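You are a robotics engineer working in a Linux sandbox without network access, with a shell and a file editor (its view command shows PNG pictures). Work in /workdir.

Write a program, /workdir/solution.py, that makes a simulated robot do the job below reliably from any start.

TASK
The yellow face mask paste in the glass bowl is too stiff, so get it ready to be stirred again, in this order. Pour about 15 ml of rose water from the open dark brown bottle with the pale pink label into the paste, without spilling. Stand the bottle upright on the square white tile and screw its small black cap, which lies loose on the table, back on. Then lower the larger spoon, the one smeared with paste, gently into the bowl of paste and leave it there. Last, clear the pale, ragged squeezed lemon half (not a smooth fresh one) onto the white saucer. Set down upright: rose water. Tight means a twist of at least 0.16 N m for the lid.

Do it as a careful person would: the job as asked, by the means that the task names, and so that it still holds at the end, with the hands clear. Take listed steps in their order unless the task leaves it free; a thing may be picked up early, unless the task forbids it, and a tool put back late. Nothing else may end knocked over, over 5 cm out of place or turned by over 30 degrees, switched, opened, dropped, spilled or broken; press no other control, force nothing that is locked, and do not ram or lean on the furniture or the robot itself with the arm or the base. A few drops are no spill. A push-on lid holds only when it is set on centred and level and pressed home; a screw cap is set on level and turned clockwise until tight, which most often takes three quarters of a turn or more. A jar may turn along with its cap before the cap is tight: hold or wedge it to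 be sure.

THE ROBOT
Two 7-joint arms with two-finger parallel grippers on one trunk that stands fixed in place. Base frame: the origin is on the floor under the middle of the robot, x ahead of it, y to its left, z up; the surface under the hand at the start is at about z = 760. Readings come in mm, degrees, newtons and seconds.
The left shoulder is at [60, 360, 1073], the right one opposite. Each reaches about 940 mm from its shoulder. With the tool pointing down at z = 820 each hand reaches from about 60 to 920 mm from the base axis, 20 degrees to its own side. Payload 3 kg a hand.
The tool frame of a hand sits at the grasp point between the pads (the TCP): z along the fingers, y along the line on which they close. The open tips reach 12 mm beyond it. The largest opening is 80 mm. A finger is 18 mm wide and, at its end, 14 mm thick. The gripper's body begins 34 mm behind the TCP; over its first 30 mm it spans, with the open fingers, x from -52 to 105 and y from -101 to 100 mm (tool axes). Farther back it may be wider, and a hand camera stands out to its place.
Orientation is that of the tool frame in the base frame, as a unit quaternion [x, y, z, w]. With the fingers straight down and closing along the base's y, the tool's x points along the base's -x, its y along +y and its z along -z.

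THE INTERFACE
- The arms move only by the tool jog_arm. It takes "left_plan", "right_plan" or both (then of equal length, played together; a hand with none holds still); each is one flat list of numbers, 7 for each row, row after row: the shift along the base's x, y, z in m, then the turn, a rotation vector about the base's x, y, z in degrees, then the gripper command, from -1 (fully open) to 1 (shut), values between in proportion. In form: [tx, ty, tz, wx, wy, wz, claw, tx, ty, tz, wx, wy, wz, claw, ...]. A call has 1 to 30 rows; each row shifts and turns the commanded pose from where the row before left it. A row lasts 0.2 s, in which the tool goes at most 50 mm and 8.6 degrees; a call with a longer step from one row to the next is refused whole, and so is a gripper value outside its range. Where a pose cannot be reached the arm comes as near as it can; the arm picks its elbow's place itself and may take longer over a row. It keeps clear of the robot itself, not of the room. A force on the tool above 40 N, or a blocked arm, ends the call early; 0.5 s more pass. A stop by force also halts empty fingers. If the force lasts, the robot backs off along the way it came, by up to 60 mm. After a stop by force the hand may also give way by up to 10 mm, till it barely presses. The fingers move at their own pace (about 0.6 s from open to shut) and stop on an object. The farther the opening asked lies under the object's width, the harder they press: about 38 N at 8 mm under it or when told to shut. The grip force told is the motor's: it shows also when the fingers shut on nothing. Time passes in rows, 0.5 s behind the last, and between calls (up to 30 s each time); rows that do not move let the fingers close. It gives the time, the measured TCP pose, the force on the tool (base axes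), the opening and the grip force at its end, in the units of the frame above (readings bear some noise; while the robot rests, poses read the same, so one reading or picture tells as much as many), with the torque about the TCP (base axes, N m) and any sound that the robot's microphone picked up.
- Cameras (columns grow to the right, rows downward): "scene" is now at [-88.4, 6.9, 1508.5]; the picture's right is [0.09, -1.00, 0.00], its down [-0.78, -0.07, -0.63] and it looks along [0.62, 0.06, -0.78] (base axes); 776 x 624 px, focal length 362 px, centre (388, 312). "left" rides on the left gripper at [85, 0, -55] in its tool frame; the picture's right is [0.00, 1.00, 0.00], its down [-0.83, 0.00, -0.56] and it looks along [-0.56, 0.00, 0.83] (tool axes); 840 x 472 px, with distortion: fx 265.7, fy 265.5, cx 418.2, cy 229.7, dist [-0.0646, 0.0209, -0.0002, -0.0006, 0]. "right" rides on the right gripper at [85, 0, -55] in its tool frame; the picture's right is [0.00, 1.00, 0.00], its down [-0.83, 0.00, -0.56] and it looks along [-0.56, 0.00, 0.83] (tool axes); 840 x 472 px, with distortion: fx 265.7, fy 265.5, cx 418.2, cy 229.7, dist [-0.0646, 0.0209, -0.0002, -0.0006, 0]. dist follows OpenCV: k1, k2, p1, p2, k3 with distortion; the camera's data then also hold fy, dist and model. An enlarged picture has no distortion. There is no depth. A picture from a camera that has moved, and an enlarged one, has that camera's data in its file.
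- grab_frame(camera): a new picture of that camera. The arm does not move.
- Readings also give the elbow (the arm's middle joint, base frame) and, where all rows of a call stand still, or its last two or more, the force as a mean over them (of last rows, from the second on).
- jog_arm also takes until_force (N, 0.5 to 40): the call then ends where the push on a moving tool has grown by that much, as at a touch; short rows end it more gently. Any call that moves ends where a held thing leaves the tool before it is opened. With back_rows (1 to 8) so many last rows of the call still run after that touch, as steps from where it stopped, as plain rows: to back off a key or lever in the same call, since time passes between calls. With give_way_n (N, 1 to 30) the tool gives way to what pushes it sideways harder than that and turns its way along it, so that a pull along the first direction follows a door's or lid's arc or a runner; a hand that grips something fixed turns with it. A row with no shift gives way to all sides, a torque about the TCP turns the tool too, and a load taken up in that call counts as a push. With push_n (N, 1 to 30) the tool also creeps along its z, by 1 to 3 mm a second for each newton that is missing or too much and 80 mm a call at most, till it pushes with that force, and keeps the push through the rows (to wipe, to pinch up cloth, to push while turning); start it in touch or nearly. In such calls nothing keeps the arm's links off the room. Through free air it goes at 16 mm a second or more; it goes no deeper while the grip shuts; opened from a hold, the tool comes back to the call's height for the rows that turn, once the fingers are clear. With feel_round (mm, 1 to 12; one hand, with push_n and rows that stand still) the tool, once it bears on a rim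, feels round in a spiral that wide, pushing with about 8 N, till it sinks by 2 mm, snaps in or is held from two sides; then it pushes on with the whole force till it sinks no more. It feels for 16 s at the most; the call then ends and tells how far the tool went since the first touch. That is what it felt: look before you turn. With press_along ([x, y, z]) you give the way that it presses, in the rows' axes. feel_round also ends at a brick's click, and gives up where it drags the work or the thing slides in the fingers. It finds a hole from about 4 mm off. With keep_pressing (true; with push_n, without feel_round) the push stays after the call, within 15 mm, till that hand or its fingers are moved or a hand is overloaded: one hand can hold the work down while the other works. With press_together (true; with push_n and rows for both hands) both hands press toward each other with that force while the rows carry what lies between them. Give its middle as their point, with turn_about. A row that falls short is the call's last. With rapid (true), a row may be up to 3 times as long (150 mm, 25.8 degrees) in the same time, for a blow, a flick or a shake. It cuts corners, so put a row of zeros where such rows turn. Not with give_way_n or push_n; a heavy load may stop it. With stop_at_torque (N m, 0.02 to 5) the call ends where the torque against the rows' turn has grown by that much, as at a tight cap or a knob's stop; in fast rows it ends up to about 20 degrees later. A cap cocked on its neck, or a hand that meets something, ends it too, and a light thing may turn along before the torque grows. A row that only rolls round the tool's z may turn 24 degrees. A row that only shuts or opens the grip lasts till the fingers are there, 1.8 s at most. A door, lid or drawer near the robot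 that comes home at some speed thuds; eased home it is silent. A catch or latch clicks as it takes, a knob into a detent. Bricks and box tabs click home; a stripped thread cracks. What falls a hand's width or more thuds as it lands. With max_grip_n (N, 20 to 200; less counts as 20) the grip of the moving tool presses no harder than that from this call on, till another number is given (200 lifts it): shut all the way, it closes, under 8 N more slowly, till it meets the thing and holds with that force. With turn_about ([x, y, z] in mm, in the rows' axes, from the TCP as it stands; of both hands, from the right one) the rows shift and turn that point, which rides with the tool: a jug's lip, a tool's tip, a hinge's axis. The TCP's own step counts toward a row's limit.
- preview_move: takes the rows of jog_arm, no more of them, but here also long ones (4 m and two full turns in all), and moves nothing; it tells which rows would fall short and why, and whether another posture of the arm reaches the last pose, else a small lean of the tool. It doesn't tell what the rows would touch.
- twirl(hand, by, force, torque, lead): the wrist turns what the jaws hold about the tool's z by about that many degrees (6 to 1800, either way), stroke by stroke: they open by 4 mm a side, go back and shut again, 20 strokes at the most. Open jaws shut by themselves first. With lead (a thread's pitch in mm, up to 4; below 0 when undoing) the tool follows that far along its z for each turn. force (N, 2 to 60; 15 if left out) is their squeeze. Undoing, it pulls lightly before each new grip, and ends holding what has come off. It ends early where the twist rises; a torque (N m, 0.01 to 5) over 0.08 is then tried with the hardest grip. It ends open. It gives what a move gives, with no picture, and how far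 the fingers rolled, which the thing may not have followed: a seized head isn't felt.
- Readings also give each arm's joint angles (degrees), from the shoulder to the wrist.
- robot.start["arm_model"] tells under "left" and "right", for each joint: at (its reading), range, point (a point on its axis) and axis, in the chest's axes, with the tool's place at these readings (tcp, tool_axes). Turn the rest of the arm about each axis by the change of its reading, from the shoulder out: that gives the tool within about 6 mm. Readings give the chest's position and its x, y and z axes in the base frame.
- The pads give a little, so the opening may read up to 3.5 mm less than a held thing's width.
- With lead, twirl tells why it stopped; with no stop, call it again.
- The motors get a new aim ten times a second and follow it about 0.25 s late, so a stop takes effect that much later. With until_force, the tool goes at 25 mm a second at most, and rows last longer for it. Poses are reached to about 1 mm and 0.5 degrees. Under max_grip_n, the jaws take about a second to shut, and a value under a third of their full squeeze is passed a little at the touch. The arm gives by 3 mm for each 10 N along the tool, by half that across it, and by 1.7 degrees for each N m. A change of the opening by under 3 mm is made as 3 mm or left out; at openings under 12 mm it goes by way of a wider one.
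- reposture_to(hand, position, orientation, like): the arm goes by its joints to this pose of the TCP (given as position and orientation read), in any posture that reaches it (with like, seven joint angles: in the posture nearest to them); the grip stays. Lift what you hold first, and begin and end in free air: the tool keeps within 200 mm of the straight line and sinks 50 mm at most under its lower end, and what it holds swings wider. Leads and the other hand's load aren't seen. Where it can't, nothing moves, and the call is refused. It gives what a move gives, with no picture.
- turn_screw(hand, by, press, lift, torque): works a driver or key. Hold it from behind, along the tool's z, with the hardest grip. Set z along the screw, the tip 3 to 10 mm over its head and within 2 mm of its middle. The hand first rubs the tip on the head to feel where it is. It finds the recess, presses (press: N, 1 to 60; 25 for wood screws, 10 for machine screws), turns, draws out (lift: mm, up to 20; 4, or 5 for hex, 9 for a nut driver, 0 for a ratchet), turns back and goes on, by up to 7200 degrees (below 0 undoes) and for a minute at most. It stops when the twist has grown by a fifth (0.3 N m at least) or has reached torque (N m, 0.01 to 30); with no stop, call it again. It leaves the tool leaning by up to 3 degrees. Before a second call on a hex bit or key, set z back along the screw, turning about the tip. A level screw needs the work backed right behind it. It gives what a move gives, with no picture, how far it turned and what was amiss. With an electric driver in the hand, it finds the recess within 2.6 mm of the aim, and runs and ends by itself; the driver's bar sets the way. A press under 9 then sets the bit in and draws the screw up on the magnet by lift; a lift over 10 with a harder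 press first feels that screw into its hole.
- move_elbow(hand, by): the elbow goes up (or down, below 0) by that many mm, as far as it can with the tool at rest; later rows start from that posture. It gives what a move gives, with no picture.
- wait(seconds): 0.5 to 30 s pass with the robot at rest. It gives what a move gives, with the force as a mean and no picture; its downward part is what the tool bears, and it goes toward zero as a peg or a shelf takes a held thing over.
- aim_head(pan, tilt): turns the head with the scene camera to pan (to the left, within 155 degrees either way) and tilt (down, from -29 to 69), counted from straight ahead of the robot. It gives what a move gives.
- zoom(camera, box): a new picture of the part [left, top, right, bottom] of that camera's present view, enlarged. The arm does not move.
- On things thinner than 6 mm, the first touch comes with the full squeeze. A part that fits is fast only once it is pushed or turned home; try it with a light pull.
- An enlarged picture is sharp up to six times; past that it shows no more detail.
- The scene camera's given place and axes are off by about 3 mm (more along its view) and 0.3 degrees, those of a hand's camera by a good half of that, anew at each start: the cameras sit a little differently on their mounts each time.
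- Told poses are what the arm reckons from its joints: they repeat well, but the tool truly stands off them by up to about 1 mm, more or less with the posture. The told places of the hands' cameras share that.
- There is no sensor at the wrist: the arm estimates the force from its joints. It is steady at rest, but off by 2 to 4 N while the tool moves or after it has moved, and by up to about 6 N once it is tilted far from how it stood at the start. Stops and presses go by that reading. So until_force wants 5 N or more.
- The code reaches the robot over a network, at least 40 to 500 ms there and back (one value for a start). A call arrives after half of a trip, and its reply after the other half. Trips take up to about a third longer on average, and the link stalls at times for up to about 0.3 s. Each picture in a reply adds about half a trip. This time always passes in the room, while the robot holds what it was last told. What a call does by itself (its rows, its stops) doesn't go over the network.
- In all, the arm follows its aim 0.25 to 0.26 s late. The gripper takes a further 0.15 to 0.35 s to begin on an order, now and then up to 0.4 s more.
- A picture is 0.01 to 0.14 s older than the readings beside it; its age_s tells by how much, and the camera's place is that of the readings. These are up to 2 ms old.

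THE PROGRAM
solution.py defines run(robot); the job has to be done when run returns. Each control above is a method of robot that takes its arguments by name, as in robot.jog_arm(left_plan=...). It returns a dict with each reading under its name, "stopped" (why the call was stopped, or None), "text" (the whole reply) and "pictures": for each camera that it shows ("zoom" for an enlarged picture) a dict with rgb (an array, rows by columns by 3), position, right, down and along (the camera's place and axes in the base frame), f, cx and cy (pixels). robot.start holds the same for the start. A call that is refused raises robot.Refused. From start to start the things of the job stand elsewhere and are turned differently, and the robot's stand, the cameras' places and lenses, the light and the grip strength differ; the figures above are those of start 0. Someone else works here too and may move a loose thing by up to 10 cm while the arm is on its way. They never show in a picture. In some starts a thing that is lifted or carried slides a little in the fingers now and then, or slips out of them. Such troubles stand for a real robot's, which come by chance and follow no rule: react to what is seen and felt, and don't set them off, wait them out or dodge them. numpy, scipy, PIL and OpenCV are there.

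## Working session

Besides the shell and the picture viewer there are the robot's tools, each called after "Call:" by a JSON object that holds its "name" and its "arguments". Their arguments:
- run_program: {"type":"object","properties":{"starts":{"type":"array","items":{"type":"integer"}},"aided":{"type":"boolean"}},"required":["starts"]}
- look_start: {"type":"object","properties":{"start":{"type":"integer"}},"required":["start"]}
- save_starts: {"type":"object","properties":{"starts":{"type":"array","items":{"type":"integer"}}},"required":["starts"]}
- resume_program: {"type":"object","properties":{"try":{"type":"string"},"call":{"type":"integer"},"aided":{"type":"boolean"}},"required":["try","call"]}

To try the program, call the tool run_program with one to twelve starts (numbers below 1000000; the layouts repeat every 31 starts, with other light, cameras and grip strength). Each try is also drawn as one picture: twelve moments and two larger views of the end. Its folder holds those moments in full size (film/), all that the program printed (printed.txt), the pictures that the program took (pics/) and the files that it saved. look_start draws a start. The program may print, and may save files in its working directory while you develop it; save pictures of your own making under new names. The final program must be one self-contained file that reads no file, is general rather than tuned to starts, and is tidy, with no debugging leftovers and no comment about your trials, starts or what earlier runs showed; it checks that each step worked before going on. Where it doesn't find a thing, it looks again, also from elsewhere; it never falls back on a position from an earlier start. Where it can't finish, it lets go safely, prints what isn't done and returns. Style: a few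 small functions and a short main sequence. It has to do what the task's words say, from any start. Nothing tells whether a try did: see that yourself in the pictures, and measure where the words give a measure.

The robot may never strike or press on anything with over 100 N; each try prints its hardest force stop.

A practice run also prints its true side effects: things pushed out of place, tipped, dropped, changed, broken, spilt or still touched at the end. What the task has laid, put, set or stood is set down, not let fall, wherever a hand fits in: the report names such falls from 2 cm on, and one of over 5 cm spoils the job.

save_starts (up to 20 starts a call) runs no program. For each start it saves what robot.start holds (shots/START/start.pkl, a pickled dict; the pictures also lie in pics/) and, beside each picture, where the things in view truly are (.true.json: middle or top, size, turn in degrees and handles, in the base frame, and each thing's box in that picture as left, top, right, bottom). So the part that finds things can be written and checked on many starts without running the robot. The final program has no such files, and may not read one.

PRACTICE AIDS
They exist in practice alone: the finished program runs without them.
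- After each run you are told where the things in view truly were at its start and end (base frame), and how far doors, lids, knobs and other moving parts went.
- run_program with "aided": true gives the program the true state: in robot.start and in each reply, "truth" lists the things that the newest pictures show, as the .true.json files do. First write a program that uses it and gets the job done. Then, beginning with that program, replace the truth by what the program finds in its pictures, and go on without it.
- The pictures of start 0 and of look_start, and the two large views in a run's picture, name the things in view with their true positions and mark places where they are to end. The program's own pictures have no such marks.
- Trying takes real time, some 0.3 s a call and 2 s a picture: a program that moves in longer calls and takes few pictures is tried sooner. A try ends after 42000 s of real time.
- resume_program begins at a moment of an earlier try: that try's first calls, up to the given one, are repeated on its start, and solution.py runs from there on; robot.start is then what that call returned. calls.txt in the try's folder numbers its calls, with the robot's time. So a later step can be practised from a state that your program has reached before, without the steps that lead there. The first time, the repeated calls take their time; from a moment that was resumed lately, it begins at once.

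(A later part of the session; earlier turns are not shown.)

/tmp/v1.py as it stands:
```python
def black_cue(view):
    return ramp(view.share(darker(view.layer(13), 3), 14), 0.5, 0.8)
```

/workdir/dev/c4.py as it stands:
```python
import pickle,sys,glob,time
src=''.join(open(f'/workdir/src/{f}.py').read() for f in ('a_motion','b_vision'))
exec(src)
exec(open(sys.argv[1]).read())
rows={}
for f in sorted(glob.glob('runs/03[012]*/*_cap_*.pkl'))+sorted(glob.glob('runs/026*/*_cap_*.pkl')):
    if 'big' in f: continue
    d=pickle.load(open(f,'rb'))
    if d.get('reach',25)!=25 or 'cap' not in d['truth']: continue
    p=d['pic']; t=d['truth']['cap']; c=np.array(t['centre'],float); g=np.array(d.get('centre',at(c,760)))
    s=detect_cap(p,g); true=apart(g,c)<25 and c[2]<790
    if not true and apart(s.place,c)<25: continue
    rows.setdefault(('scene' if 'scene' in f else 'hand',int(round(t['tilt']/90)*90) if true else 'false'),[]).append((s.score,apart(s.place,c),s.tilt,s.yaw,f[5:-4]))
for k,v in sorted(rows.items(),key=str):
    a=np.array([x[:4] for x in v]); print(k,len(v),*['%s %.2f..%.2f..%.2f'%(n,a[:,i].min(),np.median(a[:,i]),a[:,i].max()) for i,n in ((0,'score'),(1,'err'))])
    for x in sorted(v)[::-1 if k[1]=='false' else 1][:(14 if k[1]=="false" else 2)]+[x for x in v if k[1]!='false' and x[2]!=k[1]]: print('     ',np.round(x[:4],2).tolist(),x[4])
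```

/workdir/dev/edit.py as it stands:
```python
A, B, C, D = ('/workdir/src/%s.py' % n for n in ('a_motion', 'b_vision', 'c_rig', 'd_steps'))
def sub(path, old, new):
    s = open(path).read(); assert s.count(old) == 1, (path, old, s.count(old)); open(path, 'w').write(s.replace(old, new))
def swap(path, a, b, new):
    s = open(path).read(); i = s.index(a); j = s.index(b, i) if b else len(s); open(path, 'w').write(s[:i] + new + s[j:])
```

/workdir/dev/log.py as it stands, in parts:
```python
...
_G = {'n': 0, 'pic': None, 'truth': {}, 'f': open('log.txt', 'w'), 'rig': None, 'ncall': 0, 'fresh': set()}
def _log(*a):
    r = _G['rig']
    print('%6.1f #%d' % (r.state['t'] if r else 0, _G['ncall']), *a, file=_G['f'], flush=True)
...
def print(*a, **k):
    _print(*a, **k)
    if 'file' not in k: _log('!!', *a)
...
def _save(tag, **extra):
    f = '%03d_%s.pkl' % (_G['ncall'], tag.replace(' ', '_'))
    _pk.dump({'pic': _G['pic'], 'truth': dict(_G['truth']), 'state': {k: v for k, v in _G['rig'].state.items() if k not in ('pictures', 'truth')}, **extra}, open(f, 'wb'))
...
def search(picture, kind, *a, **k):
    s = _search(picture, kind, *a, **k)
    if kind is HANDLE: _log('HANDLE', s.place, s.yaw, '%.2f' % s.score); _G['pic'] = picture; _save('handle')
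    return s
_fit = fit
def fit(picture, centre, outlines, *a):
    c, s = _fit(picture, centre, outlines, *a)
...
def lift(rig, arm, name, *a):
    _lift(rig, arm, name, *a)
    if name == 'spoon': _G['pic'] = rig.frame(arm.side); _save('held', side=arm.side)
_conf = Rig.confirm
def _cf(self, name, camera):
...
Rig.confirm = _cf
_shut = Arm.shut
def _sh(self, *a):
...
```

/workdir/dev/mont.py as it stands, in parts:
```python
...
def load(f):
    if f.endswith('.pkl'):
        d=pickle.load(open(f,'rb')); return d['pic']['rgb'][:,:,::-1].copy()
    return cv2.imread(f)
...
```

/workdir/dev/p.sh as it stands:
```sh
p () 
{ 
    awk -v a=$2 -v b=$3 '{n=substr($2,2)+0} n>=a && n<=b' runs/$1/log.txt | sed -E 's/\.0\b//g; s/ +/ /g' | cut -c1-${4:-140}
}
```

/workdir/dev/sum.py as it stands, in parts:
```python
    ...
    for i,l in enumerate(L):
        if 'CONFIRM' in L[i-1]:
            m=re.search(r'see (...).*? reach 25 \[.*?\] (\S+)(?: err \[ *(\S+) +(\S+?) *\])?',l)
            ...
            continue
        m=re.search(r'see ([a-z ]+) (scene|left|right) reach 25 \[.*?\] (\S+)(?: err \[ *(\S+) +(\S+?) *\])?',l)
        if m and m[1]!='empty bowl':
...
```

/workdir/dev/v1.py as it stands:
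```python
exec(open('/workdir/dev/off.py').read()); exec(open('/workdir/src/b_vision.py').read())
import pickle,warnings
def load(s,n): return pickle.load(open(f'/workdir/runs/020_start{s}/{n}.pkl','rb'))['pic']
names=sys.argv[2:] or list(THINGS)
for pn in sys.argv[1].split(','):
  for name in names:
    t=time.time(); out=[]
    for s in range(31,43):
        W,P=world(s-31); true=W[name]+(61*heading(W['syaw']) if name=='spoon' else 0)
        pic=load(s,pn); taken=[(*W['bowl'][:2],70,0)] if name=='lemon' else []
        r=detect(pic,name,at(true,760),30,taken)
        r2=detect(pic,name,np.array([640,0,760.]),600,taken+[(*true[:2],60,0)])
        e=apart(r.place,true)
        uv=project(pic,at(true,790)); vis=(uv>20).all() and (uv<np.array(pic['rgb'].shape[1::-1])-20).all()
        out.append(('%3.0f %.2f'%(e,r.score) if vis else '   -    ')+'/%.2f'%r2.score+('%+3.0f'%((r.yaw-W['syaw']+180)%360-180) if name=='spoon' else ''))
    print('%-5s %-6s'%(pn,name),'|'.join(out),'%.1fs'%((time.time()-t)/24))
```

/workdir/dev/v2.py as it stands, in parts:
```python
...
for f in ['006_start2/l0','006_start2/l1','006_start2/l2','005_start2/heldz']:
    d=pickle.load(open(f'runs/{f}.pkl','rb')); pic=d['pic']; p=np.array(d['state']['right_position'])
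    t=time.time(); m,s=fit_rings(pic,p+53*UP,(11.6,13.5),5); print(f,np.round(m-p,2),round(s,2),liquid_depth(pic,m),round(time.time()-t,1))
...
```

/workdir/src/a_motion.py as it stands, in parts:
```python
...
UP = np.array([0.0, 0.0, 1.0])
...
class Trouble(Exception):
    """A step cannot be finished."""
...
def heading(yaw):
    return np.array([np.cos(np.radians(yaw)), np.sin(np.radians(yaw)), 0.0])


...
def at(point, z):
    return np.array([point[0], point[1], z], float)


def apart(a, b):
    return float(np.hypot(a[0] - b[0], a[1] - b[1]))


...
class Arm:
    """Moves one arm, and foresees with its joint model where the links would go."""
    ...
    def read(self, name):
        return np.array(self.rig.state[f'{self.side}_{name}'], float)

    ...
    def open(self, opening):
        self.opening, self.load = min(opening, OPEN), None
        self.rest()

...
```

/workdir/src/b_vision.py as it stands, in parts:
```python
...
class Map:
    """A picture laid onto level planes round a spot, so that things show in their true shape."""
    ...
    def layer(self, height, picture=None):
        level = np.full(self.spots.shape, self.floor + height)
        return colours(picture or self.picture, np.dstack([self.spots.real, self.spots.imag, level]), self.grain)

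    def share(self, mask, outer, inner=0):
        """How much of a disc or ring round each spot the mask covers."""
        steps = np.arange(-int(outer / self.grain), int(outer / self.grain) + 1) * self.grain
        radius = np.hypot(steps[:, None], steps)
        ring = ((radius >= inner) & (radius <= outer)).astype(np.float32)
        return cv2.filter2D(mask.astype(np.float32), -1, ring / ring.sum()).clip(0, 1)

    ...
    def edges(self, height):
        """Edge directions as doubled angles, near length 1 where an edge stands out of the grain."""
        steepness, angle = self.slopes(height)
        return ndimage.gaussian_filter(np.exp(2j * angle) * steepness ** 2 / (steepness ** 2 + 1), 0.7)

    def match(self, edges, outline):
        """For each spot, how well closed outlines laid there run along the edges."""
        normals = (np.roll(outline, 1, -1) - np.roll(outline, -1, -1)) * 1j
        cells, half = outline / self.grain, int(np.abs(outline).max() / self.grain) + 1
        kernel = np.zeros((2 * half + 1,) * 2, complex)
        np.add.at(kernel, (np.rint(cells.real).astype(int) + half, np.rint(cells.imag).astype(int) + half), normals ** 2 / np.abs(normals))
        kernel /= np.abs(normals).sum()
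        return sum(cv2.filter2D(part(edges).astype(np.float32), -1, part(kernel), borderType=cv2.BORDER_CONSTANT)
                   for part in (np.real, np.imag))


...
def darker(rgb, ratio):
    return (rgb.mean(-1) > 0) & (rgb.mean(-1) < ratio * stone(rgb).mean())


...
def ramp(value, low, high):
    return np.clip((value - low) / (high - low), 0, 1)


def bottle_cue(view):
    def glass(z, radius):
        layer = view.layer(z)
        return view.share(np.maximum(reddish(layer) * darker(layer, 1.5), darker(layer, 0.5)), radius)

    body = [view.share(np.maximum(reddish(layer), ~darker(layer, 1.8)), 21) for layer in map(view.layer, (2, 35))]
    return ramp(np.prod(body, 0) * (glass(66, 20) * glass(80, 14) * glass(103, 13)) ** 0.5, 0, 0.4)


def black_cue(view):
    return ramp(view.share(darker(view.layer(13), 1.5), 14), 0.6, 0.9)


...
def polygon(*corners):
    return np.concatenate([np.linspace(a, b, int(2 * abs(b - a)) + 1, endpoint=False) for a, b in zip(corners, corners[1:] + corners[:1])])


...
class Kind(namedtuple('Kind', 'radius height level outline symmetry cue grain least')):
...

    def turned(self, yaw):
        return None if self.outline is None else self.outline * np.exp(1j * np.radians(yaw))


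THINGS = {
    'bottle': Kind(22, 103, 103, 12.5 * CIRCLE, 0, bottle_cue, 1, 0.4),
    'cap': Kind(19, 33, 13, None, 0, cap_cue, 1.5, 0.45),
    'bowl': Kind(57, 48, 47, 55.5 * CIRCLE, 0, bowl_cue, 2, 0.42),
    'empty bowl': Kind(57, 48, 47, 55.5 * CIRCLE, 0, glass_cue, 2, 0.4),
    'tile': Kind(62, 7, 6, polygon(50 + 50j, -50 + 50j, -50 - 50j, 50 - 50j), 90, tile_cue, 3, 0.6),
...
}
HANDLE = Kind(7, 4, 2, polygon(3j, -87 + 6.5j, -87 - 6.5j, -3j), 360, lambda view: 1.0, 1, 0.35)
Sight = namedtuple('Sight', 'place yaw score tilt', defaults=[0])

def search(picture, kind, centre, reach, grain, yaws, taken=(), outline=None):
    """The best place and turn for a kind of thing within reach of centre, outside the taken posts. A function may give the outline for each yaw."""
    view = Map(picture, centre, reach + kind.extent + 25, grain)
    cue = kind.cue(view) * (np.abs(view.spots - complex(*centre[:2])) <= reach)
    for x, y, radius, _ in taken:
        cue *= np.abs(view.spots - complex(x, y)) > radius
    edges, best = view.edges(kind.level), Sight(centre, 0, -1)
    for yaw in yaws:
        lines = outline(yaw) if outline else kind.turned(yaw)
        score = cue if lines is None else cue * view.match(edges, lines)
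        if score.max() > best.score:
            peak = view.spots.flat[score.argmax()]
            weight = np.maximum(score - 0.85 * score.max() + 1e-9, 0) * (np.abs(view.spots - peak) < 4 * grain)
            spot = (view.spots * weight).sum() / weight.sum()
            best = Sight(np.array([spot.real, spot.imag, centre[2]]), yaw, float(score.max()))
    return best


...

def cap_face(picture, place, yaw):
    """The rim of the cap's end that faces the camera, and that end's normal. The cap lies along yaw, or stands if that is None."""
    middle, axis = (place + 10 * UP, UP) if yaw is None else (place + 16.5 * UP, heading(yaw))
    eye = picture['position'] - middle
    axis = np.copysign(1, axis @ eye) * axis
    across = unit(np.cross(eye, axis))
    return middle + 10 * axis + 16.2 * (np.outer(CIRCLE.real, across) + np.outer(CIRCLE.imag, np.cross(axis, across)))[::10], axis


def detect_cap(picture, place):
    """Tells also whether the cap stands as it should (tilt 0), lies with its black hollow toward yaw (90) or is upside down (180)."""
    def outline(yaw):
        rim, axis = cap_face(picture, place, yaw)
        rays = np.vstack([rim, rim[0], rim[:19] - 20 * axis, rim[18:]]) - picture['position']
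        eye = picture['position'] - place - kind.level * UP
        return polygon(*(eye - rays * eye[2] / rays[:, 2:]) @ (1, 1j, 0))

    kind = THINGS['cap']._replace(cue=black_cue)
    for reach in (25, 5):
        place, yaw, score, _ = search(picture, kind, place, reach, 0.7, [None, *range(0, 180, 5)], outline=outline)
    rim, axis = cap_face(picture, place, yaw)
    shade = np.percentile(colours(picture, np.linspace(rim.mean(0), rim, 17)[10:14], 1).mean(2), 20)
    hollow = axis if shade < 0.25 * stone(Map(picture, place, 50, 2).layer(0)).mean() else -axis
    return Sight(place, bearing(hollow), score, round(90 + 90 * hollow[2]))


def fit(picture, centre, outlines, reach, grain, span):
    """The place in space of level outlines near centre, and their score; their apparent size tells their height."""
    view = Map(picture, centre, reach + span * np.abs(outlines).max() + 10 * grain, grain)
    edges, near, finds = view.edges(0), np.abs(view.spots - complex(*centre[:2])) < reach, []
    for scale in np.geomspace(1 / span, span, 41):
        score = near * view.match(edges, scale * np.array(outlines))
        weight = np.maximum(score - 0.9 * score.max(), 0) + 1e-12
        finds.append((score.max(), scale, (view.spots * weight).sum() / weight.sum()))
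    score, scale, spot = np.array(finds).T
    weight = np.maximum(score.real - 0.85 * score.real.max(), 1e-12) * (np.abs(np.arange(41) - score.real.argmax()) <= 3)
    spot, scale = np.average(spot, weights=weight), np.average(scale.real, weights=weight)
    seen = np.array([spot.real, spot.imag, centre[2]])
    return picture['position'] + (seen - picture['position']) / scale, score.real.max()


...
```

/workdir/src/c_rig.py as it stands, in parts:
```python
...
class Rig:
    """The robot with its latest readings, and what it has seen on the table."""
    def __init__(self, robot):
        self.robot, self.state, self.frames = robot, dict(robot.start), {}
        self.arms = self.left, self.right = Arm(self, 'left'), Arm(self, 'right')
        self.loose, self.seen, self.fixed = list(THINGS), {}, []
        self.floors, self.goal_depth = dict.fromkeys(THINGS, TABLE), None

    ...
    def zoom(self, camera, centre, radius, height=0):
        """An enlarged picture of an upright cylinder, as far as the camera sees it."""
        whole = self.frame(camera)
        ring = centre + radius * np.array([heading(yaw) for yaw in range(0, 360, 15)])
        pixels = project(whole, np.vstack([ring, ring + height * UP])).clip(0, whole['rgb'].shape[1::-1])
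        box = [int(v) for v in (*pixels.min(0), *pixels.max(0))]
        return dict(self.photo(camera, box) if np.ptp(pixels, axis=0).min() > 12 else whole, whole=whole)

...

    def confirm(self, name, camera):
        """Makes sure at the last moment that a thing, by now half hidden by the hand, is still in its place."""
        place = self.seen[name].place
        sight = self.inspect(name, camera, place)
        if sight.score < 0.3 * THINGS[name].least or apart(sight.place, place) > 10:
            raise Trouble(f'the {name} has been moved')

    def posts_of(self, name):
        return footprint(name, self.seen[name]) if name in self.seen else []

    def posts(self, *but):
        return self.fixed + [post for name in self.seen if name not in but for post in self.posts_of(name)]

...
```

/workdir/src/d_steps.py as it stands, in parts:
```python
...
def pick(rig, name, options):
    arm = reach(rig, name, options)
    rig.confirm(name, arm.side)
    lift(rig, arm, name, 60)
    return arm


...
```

View /workdir/m1.png

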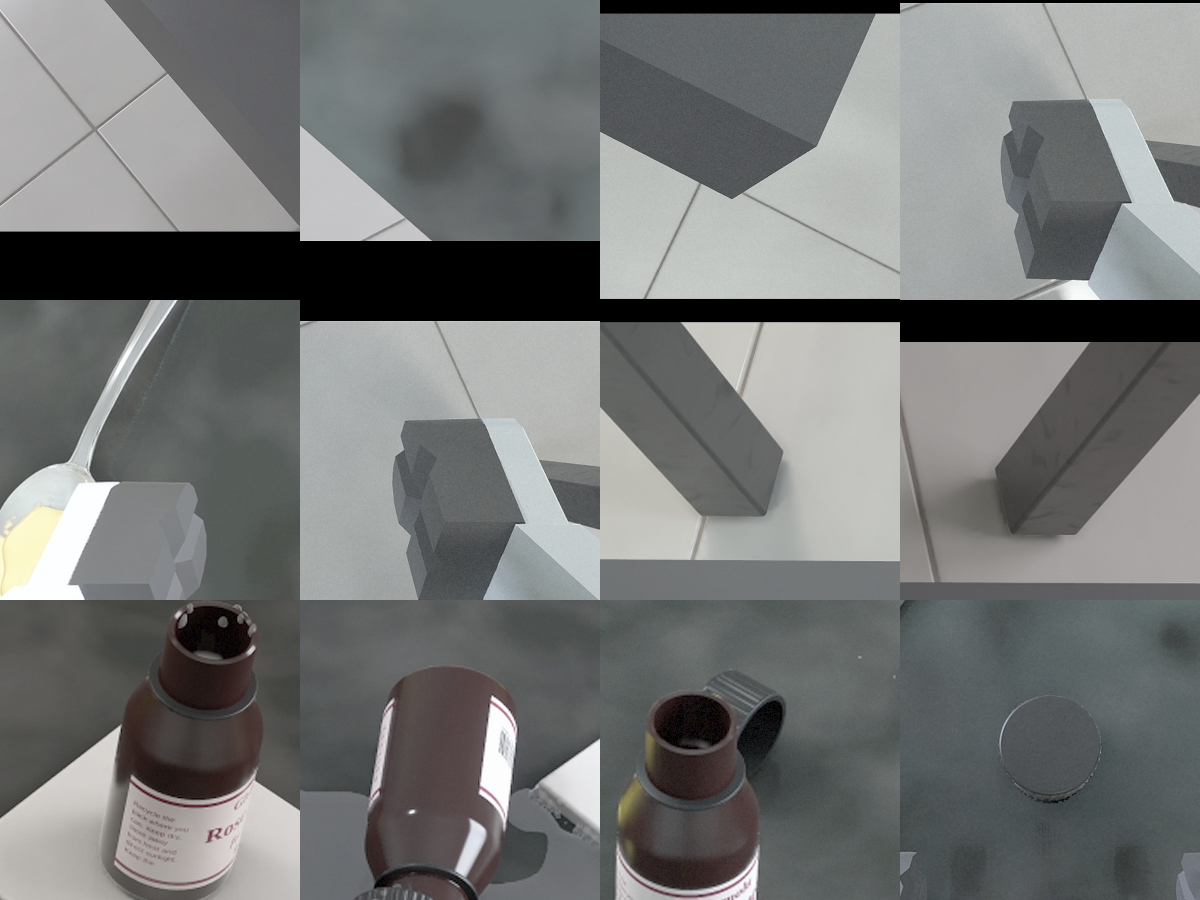

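```bash
cd /workdir && sed -i 's/(14 if k\[1\]=="false" else 2)/(4 if k[1]=="false" else 3)/' dev/c4.py
mk() { cat /tmp/v1.py > $1; python - "$1" "$2" "$3" <<'EOF'
import sys
s=open('/workdir/src/b_vision.py').read(); i=s.index('def cap_face'); j=s.index('def fit(')
t=s[i:j].replace("for reach in (25, 5):","for reach, grain in ((25, 0.7), (3, %s)):"%sys.argv[2]).replace("reach, 0.7, [None","reach, grain, [None").replace('16.2 *',sys.argv[3]+' *')
open(sys.argv[1],'a').write(t)
EOF
}
mk /tmp/v2.py 0.35 16.2; mk /tmp/v3.py 0.25 16.2
python dev/c4.py /tmp/v2.py > /tmp/o0.txt & python dev/c4.py /tmp/v3.py > /tmp/o1.txt; wait; cat /tmp/o0.txt; echo; cat /tmp/o1.txt
```

```text
('hand', 'false') 49 score 0.14..0.35..0.64 err 72.52..359.94..504.45
      [0.64, 412.36, 90.0, -180.0] 026_start66/143_cap_left
      [0.63, 412.63, 90.0, -180.0] 026_start66/176_cap_left
      [0.55, 503.88, 90.0, -120.0] 030_start85/333_cap_left
      [0.54, 504.45, 90.0, -120.0] 030_start85/296_cap_left
('hand', 0) 31 score 0.14..0.58..0.65 err 0.04..0.87..16.53
      [0.14, 16.53, 90.0, -125.0] 032_start102/039_cap_left
      [0.47, 0.2, 0.0, -180.0] 030_start85/147_cap_left
      [0.52, 0.69, 0.0, -180.0] 026_start85/214_cap_left
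      [0.14, 16.53, 90.0, -125.0] 032_start102/039_cap_left
('hand', 180) 12 score 0.56..0.63..0.66 err 0.65..2.86..3.98
      [0.56, 3.98, 180.0, 0.0] 031_start98/144_cap_right
      [0.58, 1.43, 180.0, 0.0] 031_start98/113_cap_right
      [0.58, 3.16, 180.0, 0.0] 031_start98/174_cap_right
('hand', 90) 15 score 0.57..0.73..0.83 err 0.21..1.01..2.89
      [0.57, 1.21, 90.0, -180.0] 032_start99/070_cap_right
      [0.6, 1.01, 90.0, 50.0] 032_start102/067_cap_right
      [0.66, 1.37, 90.0, -180.0] 032_start99/068_cap_right
('scene', 'false') 34 score 0.16..0.48..0.60 err 63.49..244.60..444.31
      [0.6, 431.13, 90.0, -135.0] 026_start66/193_cap_scene
      [0.6, 431.14, 90.0, -135.0] 026_start66/125_cap_scene
      [0.59, 431.74, 90.0, -135.0] 026_start66/159_cap_scene
      [0.59, 401.16, 90.0, -40.0] 030_start85/165_cap_scene
('scene', 0) 25 score 0.71..0.83..0.86 err 0.50..5.56..9.80
      [0.71, 5.58, 0.0, -180.0] 026_start75/088_cap_scene
      [0.73, 2.46, 0.0, -180.0] 032_start102/009_cap_scene
      [0.73, 2.43, 0.0, -180.0] 032_start102/022_cap_scene
('scene', 180) 6 score 0.83..0.84..0.87 err 1.70..1.90..1.96
      [0.83, 1.92, 180.0, 0.0] 031_start98/098_cap_scene
      [0.83, 1.94, 180.0, 0.0] 031_start98/094_cap_scene
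      [0.84, 1.88, 180.0, 0.0] 031_start98/165_cap_scene
('scene', 90) 12 score 0.39..0.72..0.82 err 1.91..6.47..8.21
      [0.39, 7.1, 90.0, 85.0] 032_start102/063_cap_scene
      [0.41, 6.24, 90.0, 85.0] 032_start102/056_cap_scene
      [0.66, 8.18, 90.0, -180.0] 032_start99/095_cap_scene

('hand', 'false') 49 score 0.13..0.30..0.64 err 72.67..357.19..503.77
      [0.64, 412.84, 90.0, -180.0] 026_start66/176_cap_left
      [0.64, 412.64, 90.0, -180.0] 026_start66/143_cap_left
      [0.53, 503.77, 90.0, -120.0] 030_start85/296_cap_left
      [0.52, 503.71, 90.0, -120.0] 030_start85/333_cap_left
('hand', 0) 31 score 0.12..0.59..0.67 err 0.09..0.86..20.65
      [0.12, 20.65, 90.0, -125.0] 032_start102/039_cap_left
      [0.46, 0.37, 0.0, -180.0] 030_start85/147_cap_left
      [0.54, 0.93, 0.0, -180.0] 026_start85/211_cap_left
      [0.12, 20.65, 90.0, -125.0] 032_start102/039_cap_left
('hand', 180) 12 score 0.52..0.58..0.61 err 1.50..2.87..3.83
      [0.52, 3.62, 180.0, 0.0] 031_start98/144_cap_right
      [0.54, 2.69, 180.0, 0.0] 031_start98/174_cap_right
      [0.54, 1.5, 180.0, 0.0] 031_start98/113_cap_right
('hand', 90) 15 score 0.55..0.70..0.81 err 0.14..0.75..3.04
      [0.55, 1.25, 90.0, -180.0] 032_start99/070_cap_right
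      [0.58, 0.98, 90.0, 50.0] 032_start102/067_cap_right
      [0.63, 1.42, 90.0, -180.0] 032_start99/068_cap_right
('scene', 'false') 34 score 0.11..0.43..0.60 err 63.28..244.82..444.91
      [0.6, 431.85, 90.0, -135.0] 026_start66/159_cap_scene
      [0.59, 431.9, 90.0, -135.0] 026_start66/193_cap_scene
      [0.59, 431.2, 90.0, -135.0] 026_start66/125_cap_scene
      [0.59, 399.85, 90.0, -40.0] 030_start85/202_cap_scene
('scene', 0) 25 score 0.63..0.79..0.84 err 0.51..5.56..9.77
      [0.63, 5.6, 0.0, -180.0] 026_start75/088_cap_scene
      [0.65, 5.56, 0.0, -180.0] 026_start75/009_cap_scene
      [0.68, 2.58, 0.0, -180.0] 032_start102/009_cap_scene
('scene', 180) 6 score 0.79..0.80..0.83 err 1.52..1.60..1.76
      [0.79, 1.71, 180.0, 0.0] 031_start98/098_cap_scene
      [0.8, 1.76, 180.0, 0.0] 031_start98/094_cap_scene
      [0.8, 1.54, 180.0, 0.0] 031_start98/165_cap_scene
('scene', 90) 12 score 0.33..0.68..0.79 err 2.00..6.55..8.09
      [0.33, 6.55, 90.0, 85.0] 032_start102/063_cap_scene
      [0.33, 7.98, 90.0, 85.0] 032_start102/056_cap_scene
      [0.62, 8.04, 90.0, -180.0] 032_start99/063_cap_scene
```

```bash
cd /workdir && cat > dev/c6.py <<'EOF'
import pickle,sys,glob
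for f in ('a_motion','b_vision'): exec(open(f'/workdir/src/{f}.py').read())
exec(open(sys.argv[1]).read())
out=[]; _s=search
def search(p,k,c,r,g,y,taken=(),outline=None):
    s=_s(p,k,c,r,g,y,taken,outline); global L; L=outline(s.yaw); return s
for f in sys.argv[2:]:
    d=pickle.load(open('runs/'+f+'.pkl','rb')); p=d['pic']; s0=detect_cap(p,np.array(d['centre'])); print(f,s0, np.round(p['position']-s0.place))
    v=Map(p,s0.place,30,0.15); im=(255*(v.layer(13)/160.).clip(0,1)**0.7).astype(np.uint8)[:400,:400,::-1].copy()
    v2=Map(p,s0.place,62,0.35); e=np.abs(v2.edges(13)); n=len(e)//2; e=cv2.resize(e[n-86:n+86,n-86:n+86],(400,400)); e=np.dstack([(255*e).clip(0,255).astype(np.uint8)]*3)
    for z in L[::3]: cv2.circle(e,(int(200+z.imag/.15),int(200+z.real/.15)),1,(0,0,255),-1)
    out.append(np.vstack([im,e]))
cv2.imwrite('m1.png',np.hstack(out))
EOF
python dev/c6.py /tmp/v2.py 030_start85/147_cap_left 032_start99/041_cap_left 026_start85/214_cap_left
```

```text
030_start85/147_cap_left Sight(place=array([539.95978954, -40.19105567, 760.        ]), yaw=np.float64(-180.0), score=0.4715006351470947, tilt=0) [ 12.  -5. 116.]
032_start99/041_cap_left Sight(place=array([389.60745104, -90.21012226, 760.        ]), yaw=np.float64(-180.0), score=0.557248055934906, tilt=0) [ 24.  14. 156.]
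026_start85/214_cap_left Sight(place=array([539.53476356, -40.50840628, 760.        ]), yaw=np.float64(-180.0), score=0.5195174813270569, tilt=0) [-33.   4. 155.]
```

View /workdir/m1.png

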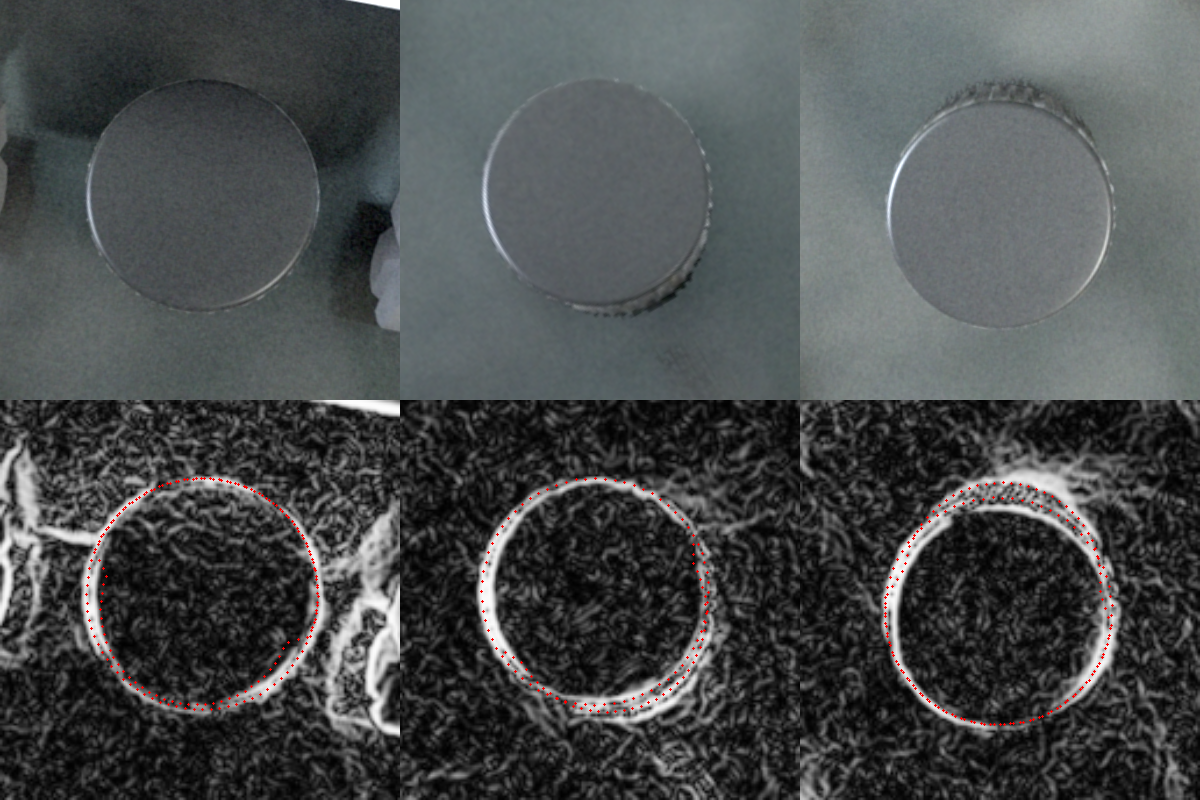

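```bash
cd /workdir && python - <<'EOF'
exec(open('dev/edit.py').read())
sub(B, """    def turned(self, yaw):
        return None if self.outline is None else self.outline * np.exp(1j * np.radians(yaw))
""", """    def outlines(self, yaw):
        return [] if self.outline is None else [self.outline * np.exp(1j * np.radians(yaw))]
""")
sub(B, """def search(picture, kind, centre, reach, grain, yaws, taken=(), outline=None):
    \"\"\"The best place and turn for a kind of thing within reach of centre, outside the taken posts. A function may give the outline for each yaw.\"\"\"""",
"""def search(picture, kind, centre, reach, grain, yaws, taken=(), outlines=None):
    \"\"\"The best place and turn for a kind of thing within reach of centre, outside the taken posts. A function may give its outlines for each yaw.\"\"\"""")
sub(B, """        lines = outline(yaw) if outline else kind.turned(yaw)
        score = cue if lines is None else cue * view.match(edges, lines)
""", """        score = cue * np.min([view.match(edges, outline) for outline in (outlines or kind.outlines)(yaw)], 0, initial=1)
""")
swap(B, "    def outline(yaw):\n        rim, axis", "    rim, axis = cap_face(picture, place, yaw)\n    shade", """    def outlines(yaw):
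        rim, axis = cap_face(picture, place, yaw)
        rays, eye = np.vstack([rim, rim - 20 * axis]) - picture['position'], picture['position'] - place - kind.level * UP
        flat = (eye - rays * eye[2] / rays[:, 2:])[:, :2].clip(-80, 80)
        return [polygon(*points @ (1, 1j)) for points in (flat[:len(rim)], cv2.convexHull(np.float32(flat))[:, 0])]

    kind = THINGS['cap']._replace(cue=black_cue)
    for reach, grain in ((25, 0.7), (4, 0.4)):
        place, yaw, score, _ = search(picture, kind, place, reach, grain, [None, *range(0, 180, 5)], outlines=outlines)
""")
sub(B, "ramp(view.share(darker(view.layer(13), 1.5), 14), 0.6, 0.9)", "ramp(view.share(darker(view.layer(13), 2), 14), 0.4, 0.7)")
EOF
cat > /tmp/v4.py <<'EOF'
_sr=search
def search(p,k,c,r,g,y,taken=(),outlines=None): return _sr(p,k,c,r,0.7,y,taken,outlines)
EOF
(time python dev/c4.py /tmp/v0.py > /tmp/o0.txt) 2>&1 | grep real & python dev/c4.py /tmp/v4.py > /tmp/o1.txt; wait; cat /tmp/o0.txt; echo; cat /tmp/o1.txt
```

```text
real	2m36.444s
('hand', 'false') 49 score 0.15..0.29..0.49 err 78.95..359.69..503.57
      [0.49, 244.48, 90.0, -60.0] 026_start88/212_cap_left
      [0.49, 244.13, 90.0, -55.0] 026_start88/170_cap_left
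      [0.48, 238.84, 90.0, -115.0] 026_start88/254_cap_left
      [0.38, 362.11, 90.0, -95.0] 030_start85/255_cap_left
('hand', 0) 31 score 0.50..0.57..0.69 err 0.10..0.87..2.60
      [0.5, 1.6, 0.0, -180.0] 031_start98/047_cap_right
      [0.51, 0.11, 0.0, -180.0] 032_start102/039_cap_left
      [0.51, 0.37, 0.0, -180.0] 032_start99/041_cap_left
('hand', 180) 12 score 0.53..0.62..0.67 err 0.76..2.73..3.80
      [0.53, 1.45, 180.0, 0.0] 031_start98/113_cap_right
      [0.56, 0.76, 180.0, 0.0] 031_start98/144_cap_right
      [0.57, 2.25, 180.0, 0.0] 031_start98/147_cap_right
('hand', 90) 15 score 0.56..0.67..0.79 err 0.36..0.73..2.88
      [0.56, 1.38, 90.0, -180.0] 032_start99/070_cap_right
      [0.59, 1.49, 90.0, 110.0] 031_start98/079_cap_right
      [0.6, 0.73, 90.0, 5.0] 032_start99/103_cap_left
('scene', 'false') 34 score 0.10..0.35..0.50 err 61.98..255.06..446.57
      [0.5, 419.58, 90.0, 10.0] 026_start66/193_cap_scene
      [0.5, 419.42, 90.0, 10.0] 026_start66/125_cap_scene
      [0.5, 419.57, 90.0, 10.0] 026_start66/159_cap_scene
      [0.47, 61.98, 90.0, -90.0] 026_start88/151_cap_scene
('scene', 0) 25 score 0.72..0.81..0.85 err 0.52..5.54..9.79
      [0.72, 5.63, 0.0, -180.0] 026_start75/088_cap_scene
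      [0.74, 5.59, 0.0, -180.0] 026_start75/009_cap_scene
      [0.75, 2.43, 0.0, -180.0] 032_start102/022_cap_scene
('scene', 180) 6 score 0.83..0.86..0.87 err 1.67..1.91..1.98
      [0.83, 1.93, 180.0, 0.0] 031_start98/098_cap_scene
      [0.84, 1.95, 180.0, 0.0] 031_start98/094_cap_scene
      [0.85, 1.9, 180.0, 0.0] 031_start98/165_cap_scene
('scene', 90) 12 score 0.43..0.62..0.73 err 1.63..7.27..12.38
      [0.43, 12.31, 180.0, 0.0] 032_start102/056_cap_scene
      [0.44, 12.38, 180.0, 0.0] 032_start102/063_cap_scene
      [0.51, 8.01, 90.0, -180.0] 032_start99/063_cap_scene
      [0.43, 12.31, 180.0, 0.0] 032_start102/056_cap_scene
      [0.44, 12.38, 180.0, 0.0] 032_start102/063_cap_scene

('hand', 'false') 49 score 0.19..0.33..0.52 err 77.83..359.72..503.11
      [0.52, 241.0, 90.0, -115.0] 026_start88/170_cap_left
      [0.52, 240.97, 90.0, -115.0] 026_start88/254_cap_left
      [0.51, 241.78, 90.0, -115.0] 026_start88/212_cap_left
      [0.49, 360.05, 0.0, -180.0] 030_start85/250_cap_left
('hand', 0) 31 score 0.42..0.56..0.66 err 0.20..0.87..2.61
      [0.42, 0.2, 0.0, -180.0] 032_start102/039_cap_left
      [0.46, 0.6, 0.0, -180.0] 032_start99/041_cap_left
      [0.5, 1.27, 0.0, -180.0] 026_start72/100_cap_left
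('hand', 180) 12 score 0.60..0.68..0.74 err 1.01..2.33..4.02
      [0.6, 1.96, 180.0, 0.0] 031_start98/113_cap_right
      [0.64, 2.07, 180.0, 0.0] 031_start98/147_cap_right
      [0.64, 4.02, 180.0, 0.0] 031_start98/144_cap_right
('hand', 90) 15 score 0.49..0.67..0.79 err 0.47..0.87..2.78
      [0.49, 0.47, 90.0, 105.0] 031_start98/079_cap_right
      [0.55, 1.12, 90.0, 50.0] 032_start102/067_cap_right
      [0.56, 1.38, 90.0, -180.0] 032_start99/070_cap_right
('scene', 'false') 34 score 0.12..0.39..0.53 err 62.68..254.84..446.49
      [0.53, 419.54, 90.0, 10.0] 026_start66/193_cap_scene
      [0.53, 419.54, 90.0, 10.0] 026_start66/159_cap_scene
      [0.5, 419.48, 90.0, 10.0] 026_start66/125_cap_scene
      [0.49, 62.83, 90.0, -85.0] 026_start88/151_cap_scene
('scene', 0) 25 score 0.73..0.80..0.82 err 0.40..5.54..9.81
      [0.73, 2.41, 0.0, -180.0] 032_start102/009_cap_scene
      [0.73, 2.4, 0.0, -180.0] 032_start102/022_cap_scene
      [0.75, 5.62, 0.0, -180.0] 026_start75/088_cap_scene
('scene', 180) 6 score 0.82..0.87..0.88 err 1.89..2.14..2.18
      [0.82, 2.17, 180.0, 0.0] 031_start98/098_cap_scene
      [0.82, 2.18, 180.0, 0.0] 031_start98/094_cap_scene
      [0.87, 2.12, 180.0, 0.0] 031_start98/165_cap_scene
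('scene', 90) 12 score 0.46..0.61..0.74 err 1.63..7.32..13.27
      [0.46, 12.74, 180.0, 0.0] 032_start102/063_cap_scene
      [0.47, 13.27, 180.0, 0.0] 032_start102/056_cap_scene
      [0.48, 8.17, 90.0, -180.0] 032_start99/091_cap_scene
      [0.47, 13.27, 180.0, 0.0] 032_start102/056_cap_scene
      [0.46, 12.74, 180.0, 0.0] 032_start102/063_cap_scene
```

```bash
cd /workdir && cat > dev/c7.py <<'EOF'
import pickle,sys,glob,time
exec(''.join(open(f'/workdir/src/{f}.py').read() for f in ('a_motion','b_vision')))
rows={}
RS=np.arange(15.2,17.1,0.2)
for f in sorted(glob.glob('runs/03[012]*/*_cap_*.pkl'))+sorted(glob.glob('runs/026*/*_cap_*.pkl')):
    if 'big' in f: continue
    d=pickle.load(open(f,'rb'))
    if d.get('reach',25)!=25 or 'cap' not in d['truth']: continue
    p=d['pic']; t=d['truth']['cap']; c=np.array(t['centre'],float); g=np.array(d.get('centre',at(c,760)))
    if not(apart(g,c)<25 and c[2]<790): continue
    s=detect_cap(p,g); place=s.place; yaw=s.yaw if s.tilt==90 else None
    v=Map(p,place,60,0.4); e=v.edges(13); near=np.abs(v.spots-complex(*place[:2]))<3; r=[]
    for R in RS:
        rim, axis = cap_face(p, place, yaw); rim=rim.mean(0)+(rim-rim.mean(0))*R/16.2
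        rays, eye = np.vstack([rim, rim - 20 * axis]) - p['position'], p['position'] - place - 13 * UP
        flat = (eye - rays * eye[2] / rays[:, 2:])[:, :2].clip(-80, 80)
        r.append([v.match(e,polygon(*points @ (1, 1j)))[near].max() for points in (flat[:len(rim)], cv2.convexHull(np.float32(flat))[:, 0])])
    rows.setdefault(('scene' if 'scene' in f else 'hand',int(round(t['tilt']/90)*90)),[]).append(r)
np.set_printoptions(precision=2,suppress=True,linewidth=200); print(RS)
for k,v in sorted(rows.items()): print(k,len(v),'rim',np.median(v,0)[:,0],'\n         hull',np.median(v,0)[:,1])
EOF
python dev/c7.py
```

```text
[15.2 15.4 15.6 15.8 16.  16.2 16.4 16.6 16.8 17. ]
('hand', 0) 31 rim [0.57 0.62 0.69 0.68 0.65 0.6  0.62 0.62 0.56 0.49] 
         hull [0.58 0.59 0.58 0.58 0.59 0.61 0.65 0.67 0.64 0.6 ]
('hand', 90) 15 rim [0.78 0.81 0.79 0.81 0.83 0.83 0.82 0.78 0.74 0.7 ] 
         hull [0.6  0.63 0.64 0.66 0.67 0.69 0.68 0.66 0.63 0.59]
('hand', 180) 12 rim [0.8  0.76 0.73 0.71 0.68 0.63 0.62 0.62 0.58 0.56] 
         hull [0.72 0.72 0.72 0.7  0.68 0.67 0.66 0.65 0.63 0.6 ]
('scene', 0) 25 rim [0.76 0.78 0.78 0.82 0.84 0.85 0.81 0.73 0.6  0.51] 
         hull [0.58 0.65 0.73 0.78 0.8  0.81 0.81 0.8  0.76 0.73]
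('scene', 90) 12 rim [0.9  0.91 0.91 0.91 0.92 0.91 0.89 0.85 0.82 0.78] 
         hull [0.55 0.56 0.6  0.63 0.64 0.65 0.63 0.61 0.58 0.53]
('scene', 180) 6 rim [0.95 0.94 0.92 0.89 0.88 0.87 0.85 0.79 0.71 0.59] 
         hull [0.81 0.82 0.84 0.84 0.86 0.86 0.86 0.85 0.83 0.8 ]
```

```bash
cd /workdir && python - <<'EOF'
exec(open('dev/edit.py').read())
sub(B, "middle + 10 * axis + 16.2 * (", "middle + 10 * axis + 16.5 * (")
swap(B, "    def outlines(yaw):\n        rim, axis", "    rim, axis = cap_face(picture, place, yaw)\n    shade", """    def outlines(yaw):
        rim, axis = cap_face(picture, place, yaw)
        rays, eye = np.array([rim, rim - 20 * axis]) - picture['position'], picture['position'] - place - kind.level * UP
        near, far = np.float32(eye - rays * eye[2] / rays[..., 2:])[..., :2].clip(-80, 80)
        return [polygon(*points @ (1, 1j)) for points in (0.95 * near + 0.05 * near.mean(0), cv2.convexHull(np.vstack([near, far]))[:, 0])]

    kind = THINGS['cap']._replace(cue=black_cue)
    for reach, grain in ((25, 0.7), (4, 0.4)):
        place, yaw, score, _ = search(picture, kind, place, reach, grain, [None, *range(0, 180, 5)], outlines=outlines)
""")
sub(B, """normals ** 2 / np.abs(normals))
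        kernel /= np.abs(normals).sum()""", """normals * np.exp(1j * np.angle(normals)))
        kernel /= np.abs(normals).sum() + 1e-9""")
EOF
python dev/c4.py /tmp/v0.py > /tmp/o0.txt & cat dev/c3.py | head -20; python dev/c3.py 2>&1 | tail -12; wait; cat /tmp/o0.txt
```

```text
import pickle,sys,glob,time
for f in ('a_motion','b_vision'): exec(open(f'/workdir/src/{f}.py').read())
for pat in sys.argv[1:]:
  for f in sorted(glob.glob(pat)):
    d=pickle.load(open(f,'rb')); t=d['truth'].get('cap')
    if not t or t['centre'][2]>790: continue
    taken=[]; o=[]
    for i in range(4):
        s=detect(d['pic'],'cap',MIDDLE,560,taken); taken.append((*s.place[:2],30,0)); c=detect_cap(d['pic'],s.place)
        o.append('%.2f/%.2f%s'%(s.score,c.score,'*' if apart(s.place,t['centre'])<25 else '@%d,%d'%tuple(s.place[:2])))
    print(f[5:-4],t['tilt'],*o,flush=True)
('hand', 'false') 49 score 0.17..0.30..0.49 err 79.11..357.20..503.87
      [0.49, 238.86, 90.0, -115.0] 026_start88/254_cap_left
      [0.48, 239.36, 90.0, -115.0] 026_start88/170_cap_left
      [0.48, 239.25, 90.0, -115.0] 026_start88/212_cap_left
      [0.39, 124.04, 90.0, 95.0] 032_start99/073_cap_right
('hand', 0) 31 score 0.46..0.57..0.64 err 0.17..0.76..2.50
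      [0.46, 0.24, 0.0, -180.0] 032_start102/039_cap_left
      [0.46, 0.37, 0.0, -180.0] 032_start99/041_cap_left
      [0.47, 1.67, 0.0, -180.0] 031_start98/047_cap_right
('hand', 180) 12 score 0.48..0.63..0.71 err 0.89..2.60..4.05
      [0.48, 3.07, 180.0, 0.0] 031_start98/113_cap_right
      [0.53, 1.93, 180.0, 0.0] 031_start98/147_cap_right
      [0.56, 4.05, 180.0, 0.0] 031_start98/144_cap_right
('hand', 90) 15 score 0.55..0.67..0.80 err 0.29..0.94..2.95
      [0.55, 0.5, 90.0, 0.0] 032_start99/103_cap_left
      [0.56, 1.35, 90.0, -180.0] 032_start99/070_cap_right
      [0.6, 0.98, 90.0, 50.0] 032_start102/067_cap_right
('scene', 'false') 34 score 0.10..0.35..0.51 err 63.08..255.11..444.97
      [0.51, 419.63, 90.0, 10.0] 026_start66/159_cap_scene
      [0.49, 419.6, 90.0, 10.0] 026_start66/125_cap_scene
      [0.49, 419.56, 90.0, 10.0] 026_start66/193_cap_scene
      [0.46, 63.44, 90.0, -85.0] 026_start88/151_cap_scene
('scene', 0) 25 score 0.65..0.76..0.80 err 0.49..5.63..9.74
      [0.65, 5.75, 0.0, -180.0] 026_start75/088_cap_scene
      [0.67, 5.69, 0.0, -180.0] 026_start75/009_cap_scene
      [0.68, 2.5, 0.0, -180.0] 032_start102/022_cap_scene
('scene', 180) 6 score 0.84..0.85..0.86 err 1.97..2.22..2.25
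      [0.84, 2.23, 180.0, 0.0] 031_start98/094_cap_scene
      [0.84, 2.21, 180.0, 0.0] 031_start98/098_cap_scene
      [0.84, 2.25, 180.0, 0.0] 031_start98/165_cap_scene
('scene', 90) 12 score 0.48..0.60..0.70 err 1.68..7.15..14.72
      [0.48, 14.52, 180.0, 0.0] 032_start102/056_cap_scene
      [0.49, 14.72, 180.0, 0.0] 032_start102/063_cap_scene
      [0.52, 7.96, 90.0, -180.0] 032_start99/063_cap_scene
      [0.48, 14.52, 180.0, 0.0] 032_start102/056_cap_scene
      [0.49, 14.72, 180.0, 0.0] 032_start102/063_cap_scene
```

```bash
cd /workdir && python - <<'EOF'
exec(open('dev/edit.py').read())
sub(B, "middle + 10 * axis + 16.5 * (", "middle + 10 * axis + 16.2 * (")
sub(B, "(0.95 * near + 0.05 * near.mean(0), cv2", "(near, cv2")
sub(B, "cap_cue, 1.5, 0.45)", "cap_cue, 1.5, 0.4)")
EOF
. dev/p.sh; p 026_start72 208 222 150; grep -n "MOVED dessert" runs/026_start{72,75,90}/log.txt | cut -c1-60
```

```text
 422.2 #208 see lemon scene reach 25 [711.6 -28.8] 1.00 err [-6.4 -4.8] 
 434.3 #210 choose 432 right rating 1.00 cost 0.03 yaw 180 pitch 106 4.4s
 444.9 #213 see spoon right reach 25 [455.3 34.5] 0.88 err [-1.7 1.5] dyaw -1 
 448.6 #214 MOVED dessert spoon [507, -2, 767] -> [579, -64, 767] yaw 145 tilt 4 z [758, 776]
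 450.9 #215 MOVED dessert spoon [579, -64, 767] -> [578, -67, 770] yaw 144 tilt 39 z [753, 787]
 452.7 #216 in hand right dessert spoon [-60.7 -9.5 -15.7] tilt 103 pitch 79.9 w 5
 452.7 #216 shut right 5 20.6
 452.7 #216 !! Trying to lay the spoon in the bowl: the right hand closed to 5 mm and has missed
 456.4 #218 MOVED dessert spoon [579, -66, 782] -> [578, -69, 770] yaw 139 tilt 131 z [745, 796]
 458.6 #219 MOVED dessert spoon [578, -69, 770] -> [582, -66, 767] yaw 148 tilt 4 z [758, 776]
 458.6 #219 release right [543.5 -30.1 849. ]
runs/026_start72/log.txt:148: 448.6 #214    MOVED dessert sp
runs/026_start72/log.txt:149: 450.9 #215    MOVED dessert sp
runs/026_start72/log.txt:153: 456.4 #218    MOVED dessert sp
runs/026_start72/log.txt:154: 458.6 #219    MOVED dessert sp
runs/026_start72/log.txt:173: 528.6 #250    MOVED dessert sp
runs/026_start75/log.txt:134: 324.6 #190    MOVED dessert sp
runs/026_start75/log.txt:155: 381.5 #223    MOVED dessert sp
runs/026_start90/log.txt:169: 381.4 #228    MOVED dessert sp
runs/026_start90/log.txt:170: 383.0 #229    MOVED dessert sp
runs/026_start90/log.txt:174: 388.8 #232    MOVED dessert sp
runs/026_start90/log.txt:213: 494.7 #289    MOVED dessert sp
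```

```bash
cd /workdir && python - <<'EOF'
exec(open('dev/edit.py').read())
swap(C, "    def confirm(self", "    def posts_of", '''    def confirm(self, name, camera):
        """Makes sure at the last moment that a thing's outline is still in its place, unless the hand has proved to hide it there."""
        kind, (place, yaw, *_) = THINGS[name]._replace(cue=no_cue), self.seen[name]
        sight = search(self.zoom(camera, place, kind.extent + 25, kind.height), kind, place, 25, 1, [yaw])
        if (sight.score < 0.15 or apart(sight.place, place) > 10) and all(apart(place, old) > 5 for old in self.doubted):
            self.doubted.append(place)
            raise Trouble(f'the {name} seems to have been moved')

''')
sub(C, "self.loose, self.seen, self.fixed = list(THINGS), {}, []", "self.loose, self.seen, self.fixed, self.doubted = list(THINGS), {}, [], []")
sub(B, "def bottle_cue(view):", "def no_cue(_):\n    return 1.0\n\n\ndef bottle_cue(view):")
sub(B, "360, lambda view: 1.0, 1, 0.35)", "360, no_cue, 1, 0.35)")
sub(D, """    rig.confirm(name, arm.side)
    lift(rig, arm, name, 60)""", """    if name == 'spoon':  # moved along itself, it would still lie between the jaws
        rig.confirm(name, arm.side)
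    lift(rig, arm, name, 60)""")
L='/workdir/dev/log.py'
sub(L, """    if kind is HANDLE: _log('HANDLE', s.place, s.yaw, '%.2f' % s.score); _G['pic'] = picture; _save('handle')
""", """    if kind is HANDLE: _log('HANDLE', s.place, s.yaw, '%.2f' % s.score); _G['pic'] = picture; _save('handle')
    elif kind.cue is no_cue:
        n = 'spoon' if kind.symmetry else 'bowl'; _log('CONFIRM %s%.2f/%.0f' % (n[:3], s.score, apart(s.place, a[0]))); _G['pic'] = picture; _save('confirm' + n, centre=a[0], yaw=s.yaw)
""")
swap(L, "_conf = Rig.confirm", "_shut = Arm.shut", "")
S='/workdir/dev/sum.py'
swap(S, "        if 'CONFIRM' in L[i-1]:", "        m=re.search(r'see ([a-z ]+)", "        if 'CONFIRM' in l: conf.append(l.split()[-1])\n")
EOF
cat > /tmp/t.py <<'EOF'
import pickle,glob
exec(''.join(open(f'/workdir/src/{f}.py').read() for f in ('a_motion','b_vision')))
rng=np.random.default_rng(0)
for f in sorted(glob.glob('runs/02[3-6]*/*_held.pkl')):
    d=pickle.load(open(f,'rb')); t=d['truth']['dessert spoon']; c=np.array(t['centre'],float)+61*heading(t['yaw'])-7*UP
    R=Rotation.from_quat(d['state'][d['side']+'_orientation']).as_matrix(); k=THINGS['spoon']._replace(cue=no_cue)
    s=search(d['pic'],k,c,25,1,[t['yaw']]); o=[]
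    for dd in (-90,-50,-20,20,50,90):
        c2=c+dd*heading(t['yaw']); s2=search(d['pic'],k,c2,25,1,[t['yaw']]); o.append('%.2f/%.0f'%(s2.score,apart(s2.place,c2)))
    print(f[5:-9],'pitch %.0f'%np.degrees(np.arctan2(-R[2,2],R[2,0])),'camera on head side',R[:,0]@heading(t['yaw'])>0,'tilt',t['tilt'],'%.2f/%.0f'%(s.score,apart(s.place,c)),'|',*o)
EOF
python /tmp/t.py; grep -A1 CONFIRM runs/030*/log.txt | cut -c1-120
```

```text
026_start70/207 pitch 52 camera on head side True tilt 0 0.71/2 | 0.10/22 0.25/23 0.72/22 0.71/18 0.37/23 0.16/24
026_start72/242 pitch 80 camera on head side True tilt 4 0.55/2 | 0.12/24 0.25/21 0.55/22 0.54/18 0.33/23 0.11/17
026_start75/216 pitch 100 camera on head side False tilt 5 0.59/3 | 0.31/6 0.40/23 0.58/22 0.58/17 0.45/16 0.34/24
026_start85/308 pitch 52 camera on head side True tilt 3 0.74/2 | 0.12/4 0.23/23 0.74/22 0.73/18 0.38/23 0.15/24
026_start86/180 pitch 60 camera on head side True tilt 0 0.72/2 | 0.14/22 0.26/23 0.71/21 0.72/18 0.38/23 0.15/22
026_start90/281 pitch 60 camera on head side True tilt 3 0.72/2 | 0.16/20 0.26/23 0.72/22 0.71/18 0.34/23 0.15/22
  76.4 #49 CONFIRM bowl
  76.4 #51 see bowl right reach 25 [ 892.2 -109.7] 0.48 err [ 2.2 -1.7] 
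--
 137.0 #82 CONFIRM bowl
 137.0 #84 see bowl right reach 25 [ 892.5 -109.7] 0.45 err [ 2.5 -1.7] 
--
 246.4 #145 CONFIRM cap
 246.4 #147 see cap left reach 25 [540.1 -40.1] 0.57 err [ 0.1 -0.1] 
```

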